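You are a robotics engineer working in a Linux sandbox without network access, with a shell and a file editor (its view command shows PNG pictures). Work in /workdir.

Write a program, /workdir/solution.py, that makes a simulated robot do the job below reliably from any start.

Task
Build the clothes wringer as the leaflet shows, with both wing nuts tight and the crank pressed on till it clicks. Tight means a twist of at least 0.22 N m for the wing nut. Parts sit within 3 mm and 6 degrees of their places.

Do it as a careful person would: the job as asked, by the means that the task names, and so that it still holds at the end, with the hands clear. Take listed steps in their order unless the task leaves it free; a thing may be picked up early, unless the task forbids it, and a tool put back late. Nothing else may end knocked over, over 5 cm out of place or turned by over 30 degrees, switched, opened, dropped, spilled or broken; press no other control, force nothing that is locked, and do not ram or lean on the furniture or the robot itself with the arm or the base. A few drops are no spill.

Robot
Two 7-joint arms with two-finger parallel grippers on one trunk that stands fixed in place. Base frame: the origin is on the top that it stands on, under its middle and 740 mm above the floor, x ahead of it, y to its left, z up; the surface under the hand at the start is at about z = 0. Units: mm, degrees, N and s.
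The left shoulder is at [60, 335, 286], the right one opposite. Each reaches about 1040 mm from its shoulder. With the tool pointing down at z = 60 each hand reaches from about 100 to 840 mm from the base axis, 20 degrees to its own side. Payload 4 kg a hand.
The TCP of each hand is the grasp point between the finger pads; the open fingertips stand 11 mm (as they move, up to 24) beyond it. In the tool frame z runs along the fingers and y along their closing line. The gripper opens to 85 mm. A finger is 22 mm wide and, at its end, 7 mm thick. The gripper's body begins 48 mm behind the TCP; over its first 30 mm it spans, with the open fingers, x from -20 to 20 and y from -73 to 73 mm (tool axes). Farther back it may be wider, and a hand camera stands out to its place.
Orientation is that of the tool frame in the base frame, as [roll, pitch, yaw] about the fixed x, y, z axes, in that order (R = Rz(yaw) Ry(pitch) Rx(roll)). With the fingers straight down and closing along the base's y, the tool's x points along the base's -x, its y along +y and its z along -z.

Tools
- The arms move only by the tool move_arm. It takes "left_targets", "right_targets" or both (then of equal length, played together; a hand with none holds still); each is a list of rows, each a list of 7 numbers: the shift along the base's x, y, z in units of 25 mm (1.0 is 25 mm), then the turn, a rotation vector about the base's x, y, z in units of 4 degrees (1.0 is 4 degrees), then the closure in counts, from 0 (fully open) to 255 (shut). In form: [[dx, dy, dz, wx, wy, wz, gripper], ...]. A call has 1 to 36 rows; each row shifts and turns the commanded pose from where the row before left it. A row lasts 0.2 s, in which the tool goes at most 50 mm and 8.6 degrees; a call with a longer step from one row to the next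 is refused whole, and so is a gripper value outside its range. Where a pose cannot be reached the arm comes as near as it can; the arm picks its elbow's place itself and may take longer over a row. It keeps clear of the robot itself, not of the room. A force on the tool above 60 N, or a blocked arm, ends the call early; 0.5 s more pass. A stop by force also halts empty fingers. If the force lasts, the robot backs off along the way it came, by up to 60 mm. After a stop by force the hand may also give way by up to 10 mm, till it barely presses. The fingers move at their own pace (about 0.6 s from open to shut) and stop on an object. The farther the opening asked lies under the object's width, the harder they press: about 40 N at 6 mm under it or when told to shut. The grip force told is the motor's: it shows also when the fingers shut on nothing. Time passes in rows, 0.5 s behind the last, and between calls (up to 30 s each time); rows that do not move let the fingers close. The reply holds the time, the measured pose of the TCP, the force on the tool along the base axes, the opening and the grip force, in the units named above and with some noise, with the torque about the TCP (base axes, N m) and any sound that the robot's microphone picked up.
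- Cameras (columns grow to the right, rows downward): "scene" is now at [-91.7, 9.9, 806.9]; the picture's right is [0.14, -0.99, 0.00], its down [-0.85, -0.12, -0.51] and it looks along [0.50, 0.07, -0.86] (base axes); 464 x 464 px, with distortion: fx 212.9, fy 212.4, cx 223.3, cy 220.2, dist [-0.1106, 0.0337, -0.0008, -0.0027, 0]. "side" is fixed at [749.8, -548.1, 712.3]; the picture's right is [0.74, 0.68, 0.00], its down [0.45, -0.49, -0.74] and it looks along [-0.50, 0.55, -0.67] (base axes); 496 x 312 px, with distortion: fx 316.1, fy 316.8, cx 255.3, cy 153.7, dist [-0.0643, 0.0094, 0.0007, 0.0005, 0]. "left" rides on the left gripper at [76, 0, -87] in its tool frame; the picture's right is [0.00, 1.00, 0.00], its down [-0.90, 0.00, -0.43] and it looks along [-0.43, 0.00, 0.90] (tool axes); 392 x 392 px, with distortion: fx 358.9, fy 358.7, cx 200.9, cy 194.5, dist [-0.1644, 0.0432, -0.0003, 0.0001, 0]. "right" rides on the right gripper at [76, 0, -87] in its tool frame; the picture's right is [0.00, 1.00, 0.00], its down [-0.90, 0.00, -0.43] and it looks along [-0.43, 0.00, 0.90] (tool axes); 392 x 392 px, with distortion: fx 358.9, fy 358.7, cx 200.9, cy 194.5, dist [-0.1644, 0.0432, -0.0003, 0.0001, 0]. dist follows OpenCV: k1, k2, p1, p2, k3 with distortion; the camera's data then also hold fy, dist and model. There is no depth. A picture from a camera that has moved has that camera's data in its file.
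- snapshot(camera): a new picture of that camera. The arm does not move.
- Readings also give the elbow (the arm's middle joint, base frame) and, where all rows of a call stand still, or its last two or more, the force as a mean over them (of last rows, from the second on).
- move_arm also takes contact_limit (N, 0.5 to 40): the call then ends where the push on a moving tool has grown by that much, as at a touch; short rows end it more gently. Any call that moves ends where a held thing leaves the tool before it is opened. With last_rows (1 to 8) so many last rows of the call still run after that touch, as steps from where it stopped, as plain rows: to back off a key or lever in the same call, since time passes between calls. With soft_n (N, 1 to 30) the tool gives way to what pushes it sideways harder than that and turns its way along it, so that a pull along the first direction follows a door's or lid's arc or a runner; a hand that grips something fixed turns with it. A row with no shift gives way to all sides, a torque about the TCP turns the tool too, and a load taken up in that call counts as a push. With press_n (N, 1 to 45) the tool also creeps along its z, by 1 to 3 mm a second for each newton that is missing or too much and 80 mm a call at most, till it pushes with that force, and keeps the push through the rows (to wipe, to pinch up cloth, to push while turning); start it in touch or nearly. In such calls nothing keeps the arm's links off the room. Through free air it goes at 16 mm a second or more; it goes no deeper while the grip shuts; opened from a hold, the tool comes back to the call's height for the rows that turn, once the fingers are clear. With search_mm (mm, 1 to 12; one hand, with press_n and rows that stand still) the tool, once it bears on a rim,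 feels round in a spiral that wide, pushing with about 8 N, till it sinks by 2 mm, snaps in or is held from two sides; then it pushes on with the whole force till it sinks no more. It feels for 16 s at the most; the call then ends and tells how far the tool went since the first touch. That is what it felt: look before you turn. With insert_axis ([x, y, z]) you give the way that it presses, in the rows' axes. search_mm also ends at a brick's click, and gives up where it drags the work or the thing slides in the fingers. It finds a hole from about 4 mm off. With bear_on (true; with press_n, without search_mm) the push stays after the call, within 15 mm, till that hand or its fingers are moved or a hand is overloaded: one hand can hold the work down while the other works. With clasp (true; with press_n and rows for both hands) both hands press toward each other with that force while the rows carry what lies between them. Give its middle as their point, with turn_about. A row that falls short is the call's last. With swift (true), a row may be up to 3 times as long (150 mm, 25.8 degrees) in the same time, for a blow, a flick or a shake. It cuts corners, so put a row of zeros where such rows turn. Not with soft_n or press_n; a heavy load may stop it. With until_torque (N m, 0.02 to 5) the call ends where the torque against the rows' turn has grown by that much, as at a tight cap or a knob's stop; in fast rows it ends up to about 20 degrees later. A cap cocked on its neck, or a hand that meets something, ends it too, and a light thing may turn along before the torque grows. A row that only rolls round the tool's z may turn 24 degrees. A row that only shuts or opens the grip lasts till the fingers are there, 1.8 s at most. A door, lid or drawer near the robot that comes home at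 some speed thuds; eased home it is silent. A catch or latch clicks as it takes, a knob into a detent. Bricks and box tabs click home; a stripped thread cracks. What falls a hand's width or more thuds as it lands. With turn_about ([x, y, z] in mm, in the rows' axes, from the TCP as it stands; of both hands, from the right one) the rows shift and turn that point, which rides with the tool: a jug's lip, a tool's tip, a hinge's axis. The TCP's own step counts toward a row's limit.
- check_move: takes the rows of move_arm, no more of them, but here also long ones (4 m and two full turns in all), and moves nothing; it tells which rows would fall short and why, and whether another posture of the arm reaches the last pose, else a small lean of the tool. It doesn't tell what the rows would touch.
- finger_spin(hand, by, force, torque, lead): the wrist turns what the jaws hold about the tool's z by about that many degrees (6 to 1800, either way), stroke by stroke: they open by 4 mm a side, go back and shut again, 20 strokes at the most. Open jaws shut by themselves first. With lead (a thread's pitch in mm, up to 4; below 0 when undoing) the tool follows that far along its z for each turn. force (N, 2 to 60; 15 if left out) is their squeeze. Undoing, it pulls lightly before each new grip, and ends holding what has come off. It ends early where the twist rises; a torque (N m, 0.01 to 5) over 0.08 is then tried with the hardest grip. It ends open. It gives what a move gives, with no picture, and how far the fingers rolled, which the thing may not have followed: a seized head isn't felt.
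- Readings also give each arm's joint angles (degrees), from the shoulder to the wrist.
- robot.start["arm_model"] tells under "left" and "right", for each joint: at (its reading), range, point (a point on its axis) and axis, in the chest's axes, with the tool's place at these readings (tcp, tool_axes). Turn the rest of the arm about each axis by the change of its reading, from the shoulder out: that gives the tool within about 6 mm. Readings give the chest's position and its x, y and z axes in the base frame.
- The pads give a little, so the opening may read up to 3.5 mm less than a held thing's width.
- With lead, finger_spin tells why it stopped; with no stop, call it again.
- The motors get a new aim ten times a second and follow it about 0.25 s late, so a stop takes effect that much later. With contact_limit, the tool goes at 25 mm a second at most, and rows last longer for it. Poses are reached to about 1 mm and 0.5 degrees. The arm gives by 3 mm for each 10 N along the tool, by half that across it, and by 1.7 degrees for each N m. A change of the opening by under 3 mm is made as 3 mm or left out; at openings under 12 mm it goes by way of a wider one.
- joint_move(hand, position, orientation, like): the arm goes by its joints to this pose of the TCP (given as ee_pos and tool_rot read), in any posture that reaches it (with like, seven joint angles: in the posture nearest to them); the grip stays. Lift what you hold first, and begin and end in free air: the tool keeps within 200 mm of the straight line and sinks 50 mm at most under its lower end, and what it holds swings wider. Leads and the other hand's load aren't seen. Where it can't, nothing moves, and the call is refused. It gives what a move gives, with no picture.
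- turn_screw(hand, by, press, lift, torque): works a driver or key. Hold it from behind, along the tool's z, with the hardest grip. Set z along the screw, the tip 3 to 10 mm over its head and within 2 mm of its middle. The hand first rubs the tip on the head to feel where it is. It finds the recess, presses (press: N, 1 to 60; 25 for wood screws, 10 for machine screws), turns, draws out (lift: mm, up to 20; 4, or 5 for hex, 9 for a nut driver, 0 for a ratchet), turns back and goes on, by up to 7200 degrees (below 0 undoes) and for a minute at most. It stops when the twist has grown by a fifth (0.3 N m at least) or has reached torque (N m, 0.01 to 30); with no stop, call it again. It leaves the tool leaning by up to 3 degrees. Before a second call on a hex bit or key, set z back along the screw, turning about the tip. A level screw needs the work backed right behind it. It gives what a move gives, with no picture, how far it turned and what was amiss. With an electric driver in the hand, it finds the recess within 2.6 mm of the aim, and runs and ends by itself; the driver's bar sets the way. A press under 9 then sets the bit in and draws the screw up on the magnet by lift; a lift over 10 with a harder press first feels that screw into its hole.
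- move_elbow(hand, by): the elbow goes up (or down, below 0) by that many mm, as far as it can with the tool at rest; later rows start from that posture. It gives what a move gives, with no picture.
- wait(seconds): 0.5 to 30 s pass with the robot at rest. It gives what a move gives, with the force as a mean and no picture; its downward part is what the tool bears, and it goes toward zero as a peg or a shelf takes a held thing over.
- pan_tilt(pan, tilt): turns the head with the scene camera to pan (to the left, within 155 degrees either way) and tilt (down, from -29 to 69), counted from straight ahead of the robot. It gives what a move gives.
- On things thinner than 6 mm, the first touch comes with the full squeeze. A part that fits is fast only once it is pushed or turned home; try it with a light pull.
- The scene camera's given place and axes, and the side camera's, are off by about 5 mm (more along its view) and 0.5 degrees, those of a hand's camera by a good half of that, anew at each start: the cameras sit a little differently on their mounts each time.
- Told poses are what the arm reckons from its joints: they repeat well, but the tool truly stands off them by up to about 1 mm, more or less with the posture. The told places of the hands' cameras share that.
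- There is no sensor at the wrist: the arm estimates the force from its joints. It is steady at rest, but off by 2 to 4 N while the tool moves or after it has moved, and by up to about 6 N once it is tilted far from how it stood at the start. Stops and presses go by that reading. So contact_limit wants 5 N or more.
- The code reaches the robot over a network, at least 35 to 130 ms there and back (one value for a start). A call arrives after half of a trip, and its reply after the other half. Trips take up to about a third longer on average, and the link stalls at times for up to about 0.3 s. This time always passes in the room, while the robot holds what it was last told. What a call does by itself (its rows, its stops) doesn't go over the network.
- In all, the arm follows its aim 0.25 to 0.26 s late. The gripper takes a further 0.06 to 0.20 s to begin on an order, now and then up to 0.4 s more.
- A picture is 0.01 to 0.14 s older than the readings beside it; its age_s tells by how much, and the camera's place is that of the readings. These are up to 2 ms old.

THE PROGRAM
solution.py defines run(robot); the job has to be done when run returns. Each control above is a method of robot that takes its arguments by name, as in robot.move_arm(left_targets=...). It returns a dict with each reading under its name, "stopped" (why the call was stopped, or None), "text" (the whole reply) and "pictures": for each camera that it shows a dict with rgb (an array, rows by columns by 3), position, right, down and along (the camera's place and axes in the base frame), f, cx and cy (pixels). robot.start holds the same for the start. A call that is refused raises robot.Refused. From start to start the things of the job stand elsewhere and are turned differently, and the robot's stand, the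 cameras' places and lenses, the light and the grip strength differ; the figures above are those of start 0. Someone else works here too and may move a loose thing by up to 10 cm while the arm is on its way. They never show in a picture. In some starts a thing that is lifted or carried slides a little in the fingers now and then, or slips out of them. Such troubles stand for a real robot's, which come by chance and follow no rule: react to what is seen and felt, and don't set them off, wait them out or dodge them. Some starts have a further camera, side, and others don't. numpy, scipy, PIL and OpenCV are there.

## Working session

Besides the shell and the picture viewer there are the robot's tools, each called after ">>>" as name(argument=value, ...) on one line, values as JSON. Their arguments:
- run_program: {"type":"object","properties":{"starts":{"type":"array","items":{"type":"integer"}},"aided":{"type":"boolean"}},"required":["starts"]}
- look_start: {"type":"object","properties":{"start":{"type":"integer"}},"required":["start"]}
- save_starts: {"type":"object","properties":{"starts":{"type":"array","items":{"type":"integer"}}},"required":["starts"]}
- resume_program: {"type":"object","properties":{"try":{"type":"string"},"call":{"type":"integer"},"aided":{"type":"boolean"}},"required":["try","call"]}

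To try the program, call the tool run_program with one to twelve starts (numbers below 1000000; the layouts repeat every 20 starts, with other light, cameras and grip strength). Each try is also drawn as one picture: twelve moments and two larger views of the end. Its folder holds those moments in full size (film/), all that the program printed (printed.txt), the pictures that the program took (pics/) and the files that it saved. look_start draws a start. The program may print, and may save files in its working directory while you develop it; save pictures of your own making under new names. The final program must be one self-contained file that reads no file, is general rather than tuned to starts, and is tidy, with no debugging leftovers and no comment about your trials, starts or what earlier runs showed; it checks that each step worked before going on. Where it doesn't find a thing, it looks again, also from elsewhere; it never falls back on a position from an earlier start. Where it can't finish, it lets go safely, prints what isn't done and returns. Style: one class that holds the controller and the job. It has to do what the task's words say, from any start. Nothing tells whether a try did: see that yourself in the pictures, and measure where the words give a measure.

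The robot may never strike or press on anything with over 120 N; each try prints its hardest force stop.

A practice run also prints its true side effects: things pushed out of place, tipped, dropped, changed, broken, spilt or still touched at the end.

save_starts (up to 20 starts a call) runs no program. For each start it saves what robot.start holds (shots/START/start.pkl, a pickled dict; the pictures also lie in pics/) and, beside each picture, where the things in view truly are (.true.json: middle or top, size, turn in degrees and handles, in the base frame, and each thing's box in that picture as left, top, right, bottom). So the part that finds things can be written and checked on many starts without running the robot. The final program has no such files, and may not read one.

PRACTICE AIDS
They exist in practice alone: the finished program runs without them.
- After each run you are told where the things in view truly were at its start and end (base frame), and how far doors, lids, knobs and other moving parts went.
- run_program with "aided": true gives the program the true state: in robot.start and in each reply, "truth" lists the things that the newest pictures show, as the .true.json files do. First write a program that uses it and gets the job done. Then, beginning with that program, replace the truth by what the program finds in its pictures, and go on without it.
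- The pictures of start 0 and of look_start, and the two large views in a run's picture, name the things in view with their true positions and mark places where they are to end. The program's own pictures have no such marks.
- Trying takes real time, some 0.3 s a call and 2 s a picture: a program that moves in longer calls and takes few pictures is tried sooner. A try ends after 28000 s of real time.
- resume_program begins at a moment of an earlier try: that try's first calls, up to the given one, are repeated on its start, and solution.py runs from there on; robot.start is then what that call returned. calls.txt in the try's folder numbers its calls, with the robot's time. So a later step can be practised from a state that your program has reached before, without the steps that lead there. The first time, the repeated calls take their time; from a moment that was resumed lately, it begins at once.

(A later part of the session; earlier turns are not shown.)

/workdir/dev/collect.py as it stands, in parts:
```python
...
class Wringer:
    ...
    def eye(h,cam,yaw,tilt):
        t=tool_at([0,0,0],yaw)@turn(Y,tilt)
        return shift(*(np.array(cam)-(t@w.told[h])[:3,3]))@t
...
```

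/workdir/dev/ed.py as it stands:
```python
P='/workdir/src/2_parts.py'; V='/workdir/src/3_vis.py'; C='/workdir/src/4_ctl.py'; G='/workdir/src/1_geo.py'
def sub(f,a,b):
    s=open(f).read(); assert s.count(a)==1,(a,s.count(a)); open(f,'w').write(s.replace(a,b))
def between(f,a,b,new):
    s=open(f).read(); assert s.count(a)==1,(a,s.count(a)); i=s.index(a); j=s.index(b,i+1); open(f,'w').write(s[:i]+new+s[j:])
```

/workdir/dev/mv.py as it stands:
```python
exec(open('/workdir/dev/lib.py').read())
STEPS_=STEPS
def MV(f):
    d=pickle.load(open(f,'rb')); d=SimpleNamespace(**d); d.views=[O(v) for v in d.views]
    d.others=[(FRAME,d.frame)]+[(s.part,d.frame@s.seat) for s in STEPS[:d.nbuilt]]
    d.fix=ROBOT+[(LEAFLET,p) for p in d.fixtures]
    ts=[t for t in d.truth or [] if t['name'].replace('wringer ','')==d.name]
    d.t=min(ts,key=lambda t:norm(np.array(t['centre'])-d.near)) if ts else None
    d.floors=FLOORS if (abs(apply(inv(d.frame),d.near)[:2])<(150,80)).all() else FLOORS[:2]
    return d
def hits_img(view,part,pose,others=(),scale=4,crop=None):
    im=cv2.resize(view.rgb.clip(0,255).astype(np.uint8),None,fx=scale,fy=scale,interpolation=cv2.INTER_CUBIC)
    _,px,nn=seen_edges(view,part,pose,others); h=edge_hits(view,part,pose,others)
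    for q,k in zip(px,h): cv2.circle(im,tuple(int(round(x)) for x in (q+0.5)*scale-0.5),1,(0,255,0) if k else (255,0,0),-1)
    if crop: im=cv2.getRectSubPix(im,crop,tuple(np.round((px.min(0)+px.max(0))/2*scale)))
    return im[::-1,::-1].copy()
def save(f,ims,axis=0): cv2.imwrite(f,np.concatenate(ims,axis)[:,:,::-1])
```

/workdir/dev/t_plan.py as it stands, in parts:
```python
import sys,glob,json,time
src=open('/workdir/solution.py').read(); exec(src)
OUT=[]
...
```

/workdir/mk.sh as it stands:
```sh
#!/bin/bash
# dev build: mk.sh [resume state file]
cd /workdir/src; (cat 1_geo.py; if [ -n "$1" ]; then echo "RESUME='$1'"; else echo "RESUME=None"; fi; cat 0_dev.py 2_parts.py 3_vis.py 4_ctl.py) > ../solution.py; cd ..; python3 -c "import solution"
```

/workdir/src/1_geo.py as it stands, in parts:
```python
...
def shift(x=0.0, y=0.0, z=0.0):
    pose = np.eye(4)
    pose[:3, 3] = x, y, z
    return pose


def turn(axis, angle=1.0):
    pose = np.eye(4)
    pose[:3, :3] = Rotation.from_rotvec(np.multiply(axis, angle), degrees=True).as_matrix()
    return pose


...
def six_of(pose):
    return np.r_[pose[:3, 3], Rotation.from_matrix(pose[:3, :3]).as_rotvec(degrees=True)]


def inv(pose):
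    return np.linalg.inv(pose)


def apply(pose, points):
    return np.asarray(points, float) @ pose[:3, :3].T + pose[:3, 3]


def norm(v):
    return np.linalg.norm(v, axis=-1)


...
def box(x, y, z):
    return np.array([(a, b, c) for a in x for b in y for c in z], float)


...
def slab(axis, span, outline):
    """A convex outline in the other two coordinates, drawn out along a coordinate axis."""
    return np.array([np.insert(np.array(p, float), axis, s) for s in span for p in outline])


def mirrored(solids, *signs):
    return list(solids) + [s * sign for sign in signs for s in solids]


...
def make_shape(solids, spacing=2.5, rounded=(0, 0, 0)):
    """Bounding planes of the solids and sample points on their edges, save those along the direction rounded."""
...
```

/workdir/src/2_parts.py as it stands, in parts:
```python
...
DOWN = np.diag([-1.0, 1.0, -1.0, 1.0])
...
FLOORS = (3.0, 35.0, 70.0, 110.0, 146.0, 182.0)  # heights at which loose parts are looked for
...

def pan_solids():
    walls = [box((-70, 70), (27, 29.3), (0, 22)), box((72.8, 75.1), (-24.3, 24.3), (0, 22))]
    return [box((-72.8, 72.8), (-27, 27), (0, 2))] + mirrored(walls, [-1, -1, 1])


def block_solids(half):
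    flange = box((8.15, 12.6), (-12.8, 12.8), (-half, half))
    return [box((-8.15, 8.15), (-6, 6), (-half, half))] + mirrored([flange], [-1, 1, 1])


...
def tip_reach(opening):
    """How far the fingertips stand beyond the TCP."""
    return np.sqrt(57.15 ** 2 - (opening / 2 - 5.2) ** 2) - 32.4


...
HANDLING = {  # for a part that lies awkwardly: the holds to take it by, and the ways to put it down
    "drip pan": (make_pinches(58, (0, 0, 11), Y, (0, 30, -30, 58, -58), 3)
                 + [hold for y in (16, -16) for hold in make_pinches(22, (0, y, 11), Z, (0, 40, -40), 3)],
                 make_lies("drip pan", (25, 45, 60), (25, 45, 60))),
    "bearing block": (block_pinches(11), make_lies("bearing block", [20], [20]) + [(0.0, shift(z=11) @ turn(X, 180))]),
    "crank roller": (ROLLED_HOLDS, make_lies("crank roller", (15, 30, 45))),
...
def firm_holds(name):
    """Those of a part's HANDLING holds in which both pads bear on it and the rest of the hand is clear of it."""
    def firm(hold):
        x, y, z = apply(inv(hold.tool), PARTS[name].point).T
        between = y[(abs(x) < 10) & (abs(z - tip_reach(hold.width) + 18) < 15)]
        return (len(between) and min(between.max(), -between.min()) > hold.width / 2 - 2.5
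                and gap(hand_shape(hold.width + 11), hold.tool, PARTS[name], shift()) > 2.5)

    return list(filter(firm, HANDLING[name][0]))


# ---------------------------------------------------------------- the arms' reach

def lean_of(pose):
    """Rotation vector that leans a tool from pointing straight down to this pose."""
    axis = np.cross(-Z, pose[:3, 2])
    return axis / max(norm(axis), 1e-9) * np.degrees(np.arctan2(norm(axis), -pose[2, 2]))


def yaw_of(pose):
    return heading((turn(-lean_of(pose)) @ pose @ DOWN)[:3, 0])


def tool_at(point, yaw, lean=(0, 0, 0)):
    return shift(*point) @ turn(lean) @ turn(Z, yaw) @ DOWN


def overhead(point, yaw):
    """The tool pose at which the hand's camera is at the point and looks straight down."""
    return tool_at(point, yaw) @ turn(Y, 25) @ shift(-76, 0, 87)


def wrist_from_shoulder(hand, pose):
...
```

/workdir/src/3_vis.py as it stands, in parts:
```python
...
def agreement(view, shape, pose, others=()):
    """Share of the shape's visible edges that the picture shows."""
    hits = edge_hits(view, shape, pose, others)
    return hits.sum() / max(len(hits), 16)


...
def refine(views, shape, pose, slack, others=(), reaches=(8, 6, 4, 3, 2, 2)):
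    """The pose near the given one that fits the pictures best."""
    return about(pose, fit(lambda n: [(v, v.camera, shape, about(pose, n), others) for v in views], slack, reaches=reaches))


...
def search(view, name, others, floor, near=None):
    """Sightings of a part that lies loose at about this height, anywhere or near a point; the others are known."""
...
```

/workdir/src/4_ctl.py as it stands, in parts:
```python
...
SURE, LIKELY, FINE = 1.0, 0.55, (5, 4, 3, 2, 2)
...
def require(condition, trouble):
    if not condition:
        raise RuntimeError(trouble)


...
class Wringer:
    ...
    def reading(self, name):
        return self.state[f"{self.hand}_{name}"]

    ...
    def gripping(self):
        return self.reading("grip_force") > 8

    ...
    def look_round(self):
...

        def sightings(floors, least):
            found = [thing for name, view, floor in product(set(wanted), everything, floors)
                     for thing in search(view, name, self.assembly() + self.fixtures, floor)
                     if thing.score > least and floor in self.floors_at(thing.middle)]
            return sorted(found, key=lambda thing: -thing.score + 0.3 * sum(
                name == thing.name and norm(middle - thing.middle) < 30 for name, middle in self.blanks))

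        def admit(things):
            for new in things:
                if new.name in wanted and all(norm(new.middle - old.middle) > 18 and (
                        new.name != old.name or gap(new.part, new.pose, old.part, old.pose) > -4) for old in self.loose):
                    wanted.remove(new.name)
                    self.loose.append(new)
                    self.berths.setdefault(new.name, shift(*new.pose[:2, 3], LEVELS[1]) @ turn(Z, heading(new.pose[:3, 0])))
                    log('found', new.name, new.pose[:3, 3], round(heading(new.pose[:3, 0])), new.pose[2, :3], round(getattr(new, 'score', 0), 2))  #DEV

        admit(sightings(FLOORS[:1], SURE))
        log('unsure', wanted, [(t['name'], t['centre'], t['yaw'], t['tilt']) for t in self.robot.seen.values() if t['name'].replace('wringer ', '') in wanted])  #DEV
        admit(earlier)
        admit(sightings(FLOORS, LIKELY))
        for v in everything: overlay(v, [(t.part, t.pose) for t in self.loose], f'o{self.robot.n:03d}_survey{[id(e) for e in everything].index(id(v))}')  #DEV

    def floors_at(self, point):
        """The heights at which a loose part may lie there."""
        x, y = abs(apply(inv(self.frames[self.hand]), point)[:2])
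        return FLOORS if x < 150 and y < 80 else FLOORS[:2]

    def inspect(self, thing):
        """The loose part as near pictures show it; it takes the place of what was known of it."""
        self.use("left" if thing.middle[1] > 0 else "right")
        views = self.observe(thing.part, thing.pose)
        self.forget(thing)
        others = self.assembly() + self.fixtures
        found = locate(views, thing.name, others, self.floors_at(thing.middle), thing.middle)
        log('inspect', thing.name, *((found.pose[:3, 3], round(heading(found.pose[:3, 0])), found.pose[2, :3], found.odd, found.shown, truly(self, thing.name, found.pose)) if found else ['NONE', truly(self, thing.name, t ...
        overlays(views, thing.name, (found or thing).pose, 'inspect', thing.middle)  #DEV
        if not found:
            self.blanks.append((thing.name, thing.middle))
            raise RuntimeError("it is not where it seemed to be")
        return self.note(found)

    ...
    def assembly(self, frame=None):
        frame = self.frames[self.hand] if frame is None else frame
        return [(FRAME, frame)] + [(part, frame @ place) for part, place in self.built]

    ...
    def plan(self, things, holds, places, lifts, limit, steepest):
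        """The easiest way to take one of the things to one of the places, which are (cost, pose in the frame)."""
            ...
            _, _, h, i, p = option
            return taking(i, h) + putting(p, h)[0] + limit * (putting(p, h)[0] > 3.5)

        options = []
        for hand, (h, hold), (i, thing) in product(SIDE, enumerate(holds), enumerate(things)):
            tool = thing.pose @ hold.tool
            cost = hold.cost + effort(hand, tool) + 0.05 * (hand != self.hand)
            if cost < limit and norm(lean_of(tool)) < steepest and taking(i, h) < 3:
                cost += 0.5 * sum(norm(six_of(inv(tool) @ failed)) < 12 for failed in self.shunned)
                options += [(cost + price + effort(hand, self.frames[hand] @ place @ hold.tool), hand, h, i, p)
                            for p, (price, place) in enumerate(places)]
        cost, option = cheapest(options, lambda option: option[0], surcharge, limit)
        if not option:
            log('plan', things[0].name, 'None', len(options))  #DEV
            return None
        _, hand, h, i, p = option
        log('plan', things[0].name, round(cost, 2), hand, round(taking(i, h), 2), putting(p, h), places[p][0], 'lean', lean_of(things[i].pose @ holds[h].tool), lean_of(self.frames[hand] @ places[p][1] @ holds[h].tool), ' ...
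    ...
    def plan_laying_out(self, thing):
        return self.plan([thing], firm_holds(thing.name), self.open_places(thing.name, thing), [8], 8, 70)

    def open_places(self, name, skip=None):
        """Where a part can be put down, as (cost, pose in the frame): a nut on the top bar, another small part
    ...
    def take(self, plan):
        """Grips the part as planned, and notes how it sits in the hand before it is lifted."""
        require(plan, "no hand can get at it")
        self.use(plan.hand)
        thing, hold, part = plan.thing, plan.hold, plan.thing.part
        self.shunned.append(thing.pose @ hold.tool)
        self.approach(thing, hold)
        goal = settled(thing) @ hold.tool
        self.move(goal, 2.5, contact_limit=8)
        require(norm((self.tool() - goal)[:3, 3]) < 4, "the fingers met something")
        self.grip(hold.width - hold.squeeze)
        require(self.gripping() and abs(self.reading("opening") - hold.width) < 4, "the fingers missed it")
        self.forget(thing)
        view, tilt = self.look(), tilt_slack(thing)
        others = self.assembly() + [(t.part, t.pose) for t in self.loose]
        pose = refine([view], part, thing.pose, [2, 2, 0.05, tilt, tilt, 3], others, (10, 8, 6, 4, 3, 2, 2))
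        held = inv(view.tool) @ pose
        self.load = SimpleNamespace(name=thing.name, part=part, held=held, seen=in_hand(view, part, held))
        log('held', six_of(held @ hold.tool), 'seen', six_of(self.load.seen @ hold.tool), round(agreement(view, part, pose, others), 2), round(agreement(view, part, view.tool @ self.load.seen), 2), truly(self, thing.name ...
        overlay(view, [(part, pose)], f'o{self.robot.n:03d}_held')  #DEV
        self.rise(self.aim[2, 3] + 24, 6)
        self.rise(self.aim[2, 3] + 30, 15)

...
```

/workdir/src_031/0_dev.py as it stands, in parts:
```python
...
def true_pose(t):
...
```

```bash
cd /workdir && cat > dev/t2.py <<'EOF'
exec(open('/workdir/dev/mv.py').read())
def pan(e=1.0,h=3):
    def wall(axis,half,inner): return slab(axis,(-half,half),[(inner,0),(inner+e,0),(inner+2.3,h),(inner+2.3,22),(inner,22)])
    return make_shape([box((-72.8,72.8), (-27,27), (0, 2))] + mirrored([wall(0,70,27),wall(1,24.3,72.8)], [-1, -1, 1]),rounded=Z)
D={0:[],180:[]}
for f in sorted(glob.glob('/workdir/runs/031_*/o[0-2]*_inspect.mv'))[::2]:
    d=MV(f)
    if d.name=='drip pan' and d.t and d.t['tilt'] in D and d.t['centre'][2]==15: D[d.t['tilt']].append(d)
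def ev(**k):
    s=pan(**k)
    for tilt in D:
      r=[]
      for d in D[tilt][:10]:
        T=true_pose(d.t)@(shift(z=22)@turn(X,180) if tilt else np.eye(4))
        p=refine(d.views,s,T,[2,2,2,3,2,1],d.others)
        r.append([np.mean([agreement(v,s,p) for v in d.views]),abs(np.degrees(p[2,1])),(p-T)[2,3]])
      print(k,tilt,np.mean(r,0),np.std(r,0),flush=True)
for k in eval(sys.argv[1]): ev(**k)
EOF
export OMP_NUM_THREADS=1; (python3 dev/t2.py "[dict(e=0.3,h=4),dict(e=0.6,h=3.2),dict(e=1,h=2.6)]" >/tmp/a1 & python3 dev/t2.py "[dict(e=0.01,h=4),dict(e=1.4,h=2),dict(e=2.29)]" > /tmp/a2; wait); cat /tmp/a1 /tmp/a2
```

```text
{'e': 0.3, 'h': 4} 0 [0.81 0.7  0.18] [0.03 0.61 0.27]
{'e': 0.3, 'h': 4} 180 [ 0.74  1.41 -1.52] [0.04 0.69 0.83]
{'e': 0.6, 'h': 3.2} 0 [0.81 0.71 0.21] [0.03 0.61 0.28]
{'e': 0.6, 'h': 3.2} 180 [ 0.78  0.88 -2.14] [0.04 0.55 0.78]
{'e': 1, 'h': 2.6} 0 [0.81 0.71 0.24] [0.03 0.6  0.29]
{'e': 1, 'h': 2.6} 180 [ 0.78  0.65 -2.75] [0.06 0.47 0.77]
{'e': 0.01, 'h': 4} 0 [0.81 0.6  0.16] [0.03 0.53 0.28]
{'e': 0.01, 'h': 4} 180 [ 0.7   2.43 -0.44] [0.04 1.12 0.76]
{'e': 1.4, 'h': 2} 0 [0.82 0.71 0.26] [0.03 0.59 0.28]
{'e': 1.4, 'h': 2} 180 [ 0.75  1.51 -3.52] [0.06 0.74 0.89]
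{'e': 2.29} 0 [0.8  0.72 0.3 ] [0.04 0.57 0.27]
{'e': 2.29} 180 [ 0.57  4.99 -4.36] [0.06 0.96 0.79]
```

```bash
cd /workdir && cat > dev/e1.py <<'EOF'
exec(open('/workdir/dev/ed.py').read())
between(P,'def pan_solids():','def block_solids(','''def pan_solids():
    walls = [slab(axis, (-half, half), [(inner, 0), (inner + 0.5, 0), (inner + 2.3, 3.5), (inner + 2.3, 22), (inner, 22)])
             for axis, half, inner in ((0, 70, 27), (1, 24.3, 72.8))]
    return [box((-72.8, 72.8), (-27, 27), (0, 2))] + mirrored(walls, [-1, -1, 1])


''')
sub(P,'''    return list(filter(firm, HANDLING[name][0]))
''','''    return list(filter(firm, HANDLING[name][0]))


def rough_holds(thing):
    """Holds from any direction on a part that is hemmed in; it turns between the pads as they shut."""
    part, holds = thing.part, []
    points, core = apply(thing.pose, part.point), apply(thing.pose, part.core)
    spots = [core[abs(part.core[:, 0] - x) < 20].mean(0) for x in ((0, 35, -35, 65, -65) if part.radius > 60 else [0])]
    for spot, yaw, lean, roll in product(spots, range(0, 360, 20), (0, 30, -30), (0, 15, -15)):
        tip = shift(*spot - 3 * Z) @ turn(Z, yaw) @ DOWN @ turn(Y, lean) @ turn(X, roll)
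        x, y, _ = apply(inv(tip), points).T
        y = y[abs(x) < 12]
        width = round(np.ptp(y))
        if width < 73:
            tool = tip @ shift(0, y.min() + width / 2, -tip_reach(0.75 * width))
            lowest = apply(tool, box((-9, 9), (-width / 2 - 7, width / 2 + 7), [tip_reach(0.75 * width)]))[:, 2].min()
            tool = shift(z=max(points[:, 2].min() + 1.5 - lowest, 0)) @ tool
            x, _, z = apply(inv(tool), core).T
            share = np.mean(z[abs(x) < 12] < tip_reach(width))
            if share > 0.25:
                holds.append(SimpleNamespace(tool=inv(thing.pose) @ tool, width=width, squeeze=width,
                                             cost=1 - share + width / 40 + norm(spot - thing.middle) / 60))
    return holds
''')
sub(C,'''        return self.plan([thing], firm_holds(thing.name), self.open_places(thing.name, thing), [8], 8, 70)
''','''        places = self.open_places(thing.name, thing)
        return (self.plan([thing], firm_holds(thing.name), places, [8], 8, 70)
                or self.plan([thing], rough_holds(thing), places, [8], 10, 70))
''')
sub(C,"cost += 0.5 * sum(norm(six_of(inv(tool) @ failed)) < 12 for failed in self.shunned)","cost += 0.7 * sum(norm(six_of(inv(tool) @ failed)) < 15 for failed in self.shunned)")
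sub(C,'''        require(self.gripping() and abs(self.reading("opening") - hold.width) < 4, "the fingers missed it")
''','''        narrower = hold.width - self.reading("opening")
        require(self.gripping() and -4 < narrower < max(hold.squeeze - 4, 4), "the fingers missed it")
''')
sub(C,'''        pose = refine([view], part, thing.pose, [2, 2, 0.05, tilt, tilt, 3], others, (10, 8, 6, 4, 3, 2, 2))
        held = inv(view.tool) @ pose
''','''        pads = shift(*apply(goal, tip_reach(hold.width) * Z))
        poses = [refine([view], part, pads @ turn(Z, angle) @ inv(pads) @ thing.pose, [2, 2, 0.05, tilt, tilt, 3], others,
                        (10, 8, 6, 4, 3, 2, 2)) for angle in (range(-60, 61, 8) if narrower > 4 else [0])]
        pose = max(poses, key=lambda pose: agreement(view, part, pose, others))
        held = inv(view.tool) @ pose
''')
between(C,'        def sightings(floors, least):','        def admit(','''        def sightings(floors, least):
            found = [thing for name, view, floor in product(set(wanted), everything, floors)
                     for thing in search(view, name, self.assembly() + self.fixtures, floor)
                     if thing.score > least and floor in self.floors_at(thing.middle)]
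            return sorted(found, key=lambda thing: 0.2 * self.on_frame(thing.middle) - thing.score + 0.3 * sum(
                name == thing.name and norm(middle - thing.middle) < 30 for name, middle in self.blanks))

''')
sub(C,"admit(sightings(FLOORS[:1], SURE))","admit(thing for thing in sightings(FLOORS[:1], SURE) if not self.on_frame(thing.middle))")
between(C,'    def floors_at(self, point):','    def inspect(','''    def on_frame(self, point, margin=0):
        return all(abs(apply(inv(self.frames[self.hand]), point)[:2]) < np.add((122, 55), margin))

    def floors_at(self, point):
        """The heights at which a loose part may lie there."""
        return FLOORS if self.on_frame(point, 25) else FLOORS[:2]

''')
EOF
python3 dev/e1.py; ./mk.sh; export OMP_NUM_THREADS=1; (python3 dev/t_plan.py plain 0 1 2 3 4 5 6 7 8 9 >/tmp/a1 & python3 dev/t_plan.py plain 10 11 12 13 14 15 16 17 18 19 >/tmp/a2; wait); cat /tmp/a1 /tmp/a2
```

```text
0 drip  l0.7 | beari l0.8 | beari l0.8 | crank l0.9 | top r l0.7 | press l0.5 | press l0.4 | leaf  l0.4 | top b r0.6 | wing  r0.3 | wing  r0.1 | crank l1.3 6s
1 drip  l1.0 | beari l0.9 | beari l0.7 | crank l0.6 | top r l0.6 | press l0.5 | press l0.4 | leaf  l0.2 | top b r0.6 | wing  r0.3 | wing  r0.1 | crank l0.8 6s
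2 drip  l0.7 | beari l0.9 | beari l0.7 | crank l0.6 | top r l0.6 | press l0.5 | press r0.4 | leaf  r0.3 | top b r0.4 | wing  r0.3 | wing  r0.1 | crank l0.7 7s
3 drip  l0.7 | beari l0.9 | beari l0.7 | crank l0.6 | top r l0.6 | press l0.4 | press l0.5 | leaf  l0.4 | top b r0.6 | wing  r0.2 | wing  [r0.9 w12 0>55 up0.8]r0.2 | crank l0.7 6s
4 drip  r0.4 | beari r1.7 | beari r1.4 | crank l0.9 | top r r0.4 | press l0.8 | press r0.6 | leaf  r0.4 | top b r0.4 | wing  r0.0 | wing  [r0.9 w12 0>55 up0.8]r0.1 | crank l1.7 5s
5 drip  l0.9 | beari l0.9 | beari l0.7 | crank l0.5 | top r l0.6 | press l0.4 | press l0.5 | leaf  l0.2 | top b r0.7 | wing  r0.3 | wing  [r0.9 w12 0>55 up0.8]l0.2 | crank l0.6 6s
6 drip  l0.8 | beari l0.9 | beari l0.7 | crank l0.7 | top r l0.6 | press l0.5 | press r0.4 | leaf  r0.4 | top b r0.5 | wing  r0.2 | wing  [l1.0 w12 0>55 up0.8]r0.1 | crank l0.8 7s
7 drip  r0.5 | beari l1.2 | beari l0.9 | crank l0.8 | top r l0.6 | press l0.5 | press r0.4 | leaf  r0.3 | top b r0.3 | wing  r0.1 | wing  r0.0 | crank l0.7 7s
8 drip  r0.5 | beari l1.0 | beari l1.0 | crank l0.8 | top r l0.7 | press l0.6 | press r0.5 | leaf  r0.4 | top b r0.4 | wing  r0.1 | wing  r0.0 | crank l0.9 6s
9 drip  r0.4 | beari r1.7 | beari r1.5 | crank l0.9 | top r r0.4 | press r0.6 | press r0.4 | leaf  r0.4 | top b r0.4 | wing  r0.0 | wing  [r2.3 w12 0>55 up0.8]r0.1 | crank l1.7 6s
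10 drip  r0.4 | beari r1.7 | beari r1.1 | crank l0.9 | top r r0.4 | press r0.6 | press r0.4 | leaf  r0.4 | top b r0.4 | wing  r0.1 | wing  [r0.9 w12 0>55 up0.8]r0.1 | crank l1.8 5s
11 drip  r0.4 | beari r1.7 | beari r1.4 | crank l0.9 | top r r0.4 | press r0.6 | press r0.5 | leaf  r0.4 | top b r0.4 | wing  r0.1 | wing  [r0.9 w12 0>55 up0.8]r0.1 | crank l1.6 5s
12 drip  l0.7 | beari l0.8 | beari l0.8 | crank l0.6 | top r l0.6 | press l0.5 | press l0.6 | leaf  r0.5 | top b r0.5 | wing  r0.1 | wing  [r1.0 w12 0>55 up0.8]l0.2 | crank l0.6 6s
13 drip  l0.8 | beari l0.9 | beari l0.7 | crank l0.5 | top r l0.5 | press l0.4 | press r0.4 | leaf  l0.3 | top b r0.5 | wing  r0.4 | wing  [r1.1 w12 0>55 up0.8]l0.2 | crank l0.6 7s
14 drip  r0.5 | beari l1.3 | beari l0.9 | crank l0.8 | top r l0.6 | press r0.7 | press r0.3 | leaf  r0.3 | top b r0.4 | wing  r0.2 | wing  r0.0 | crank l0.7 6s
15 drip  r0.5 | beari l1.2 | beari l0.9 | crank l0.8 | top r l0.6 | press r0.6 | press r0.4 | leaf  r0.3 | top b r0.3 | wing  r0.1 | wing  [r0.9 w12 0>55 up0.8]r0.2 | crank l0.8 7s
16 drip  r0.4 | beari r1.1 | beari r1.0 | crank l0.8 | top r l0.5 | press r0.6 | press r0.4 | leaf  r0.3 | top b r0.3 | wing  r0.1 | wing  [r0.9 w12 0>55 up0.8]r0.1 | crank l0.9 5s
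17 drip  r0.4 | beari r1.1 | beari l0.9 | crank l0.8 | top r l0.5 | press r0.6 | press r0.4 | leaf  r0.3 | top b r0.3 | wing  r0.1 | wing  [r0.9 w12 0>55 up0.8]r0.1 | crank l0.9 6s
18 drip  r0.5 | beari l1.3 | beari l0.9 | crank l0.8 | top r l0.6 | press r0.6 | press r0.4 | leaf  r0.3 | top b r0.3 | wing  r0.1 | wing  [r0.9 w12 0>55 up0.8]r0.2 | crank l0.7 7s
19 drip  r0.5 | beari r1.2 | beari l0.8 | crank l0.8 | top r l0.6 | press r0.6 | press r0.4 | leaf  r0.3 | top b r0.3 | wing  r0.1 | wing  [r0.9 w12 0>55 up0.8]r0.1 | crank l0.7 7s
```

```bash
cd /workdir && sed -i 's/^        if not p: out.append(.NONE.); break/&/' dev/t_plan.py && cp -r src src_032 && cp solution.py /tmp/sol_032.py && sed 's#/workdir/solution.py#/tmp/sol_032.py#' dev/t_plan.py > /tmp/t_plan.py && (OMP_NUM_THREADS=1 nohup python3 /tmp/t_plan.py odd 0 1 2 3 4 5 6 7 8 9 10 11 12 14 16 19 > /tmp/odd1 2>&1 &)
```

```text
(no output)
```

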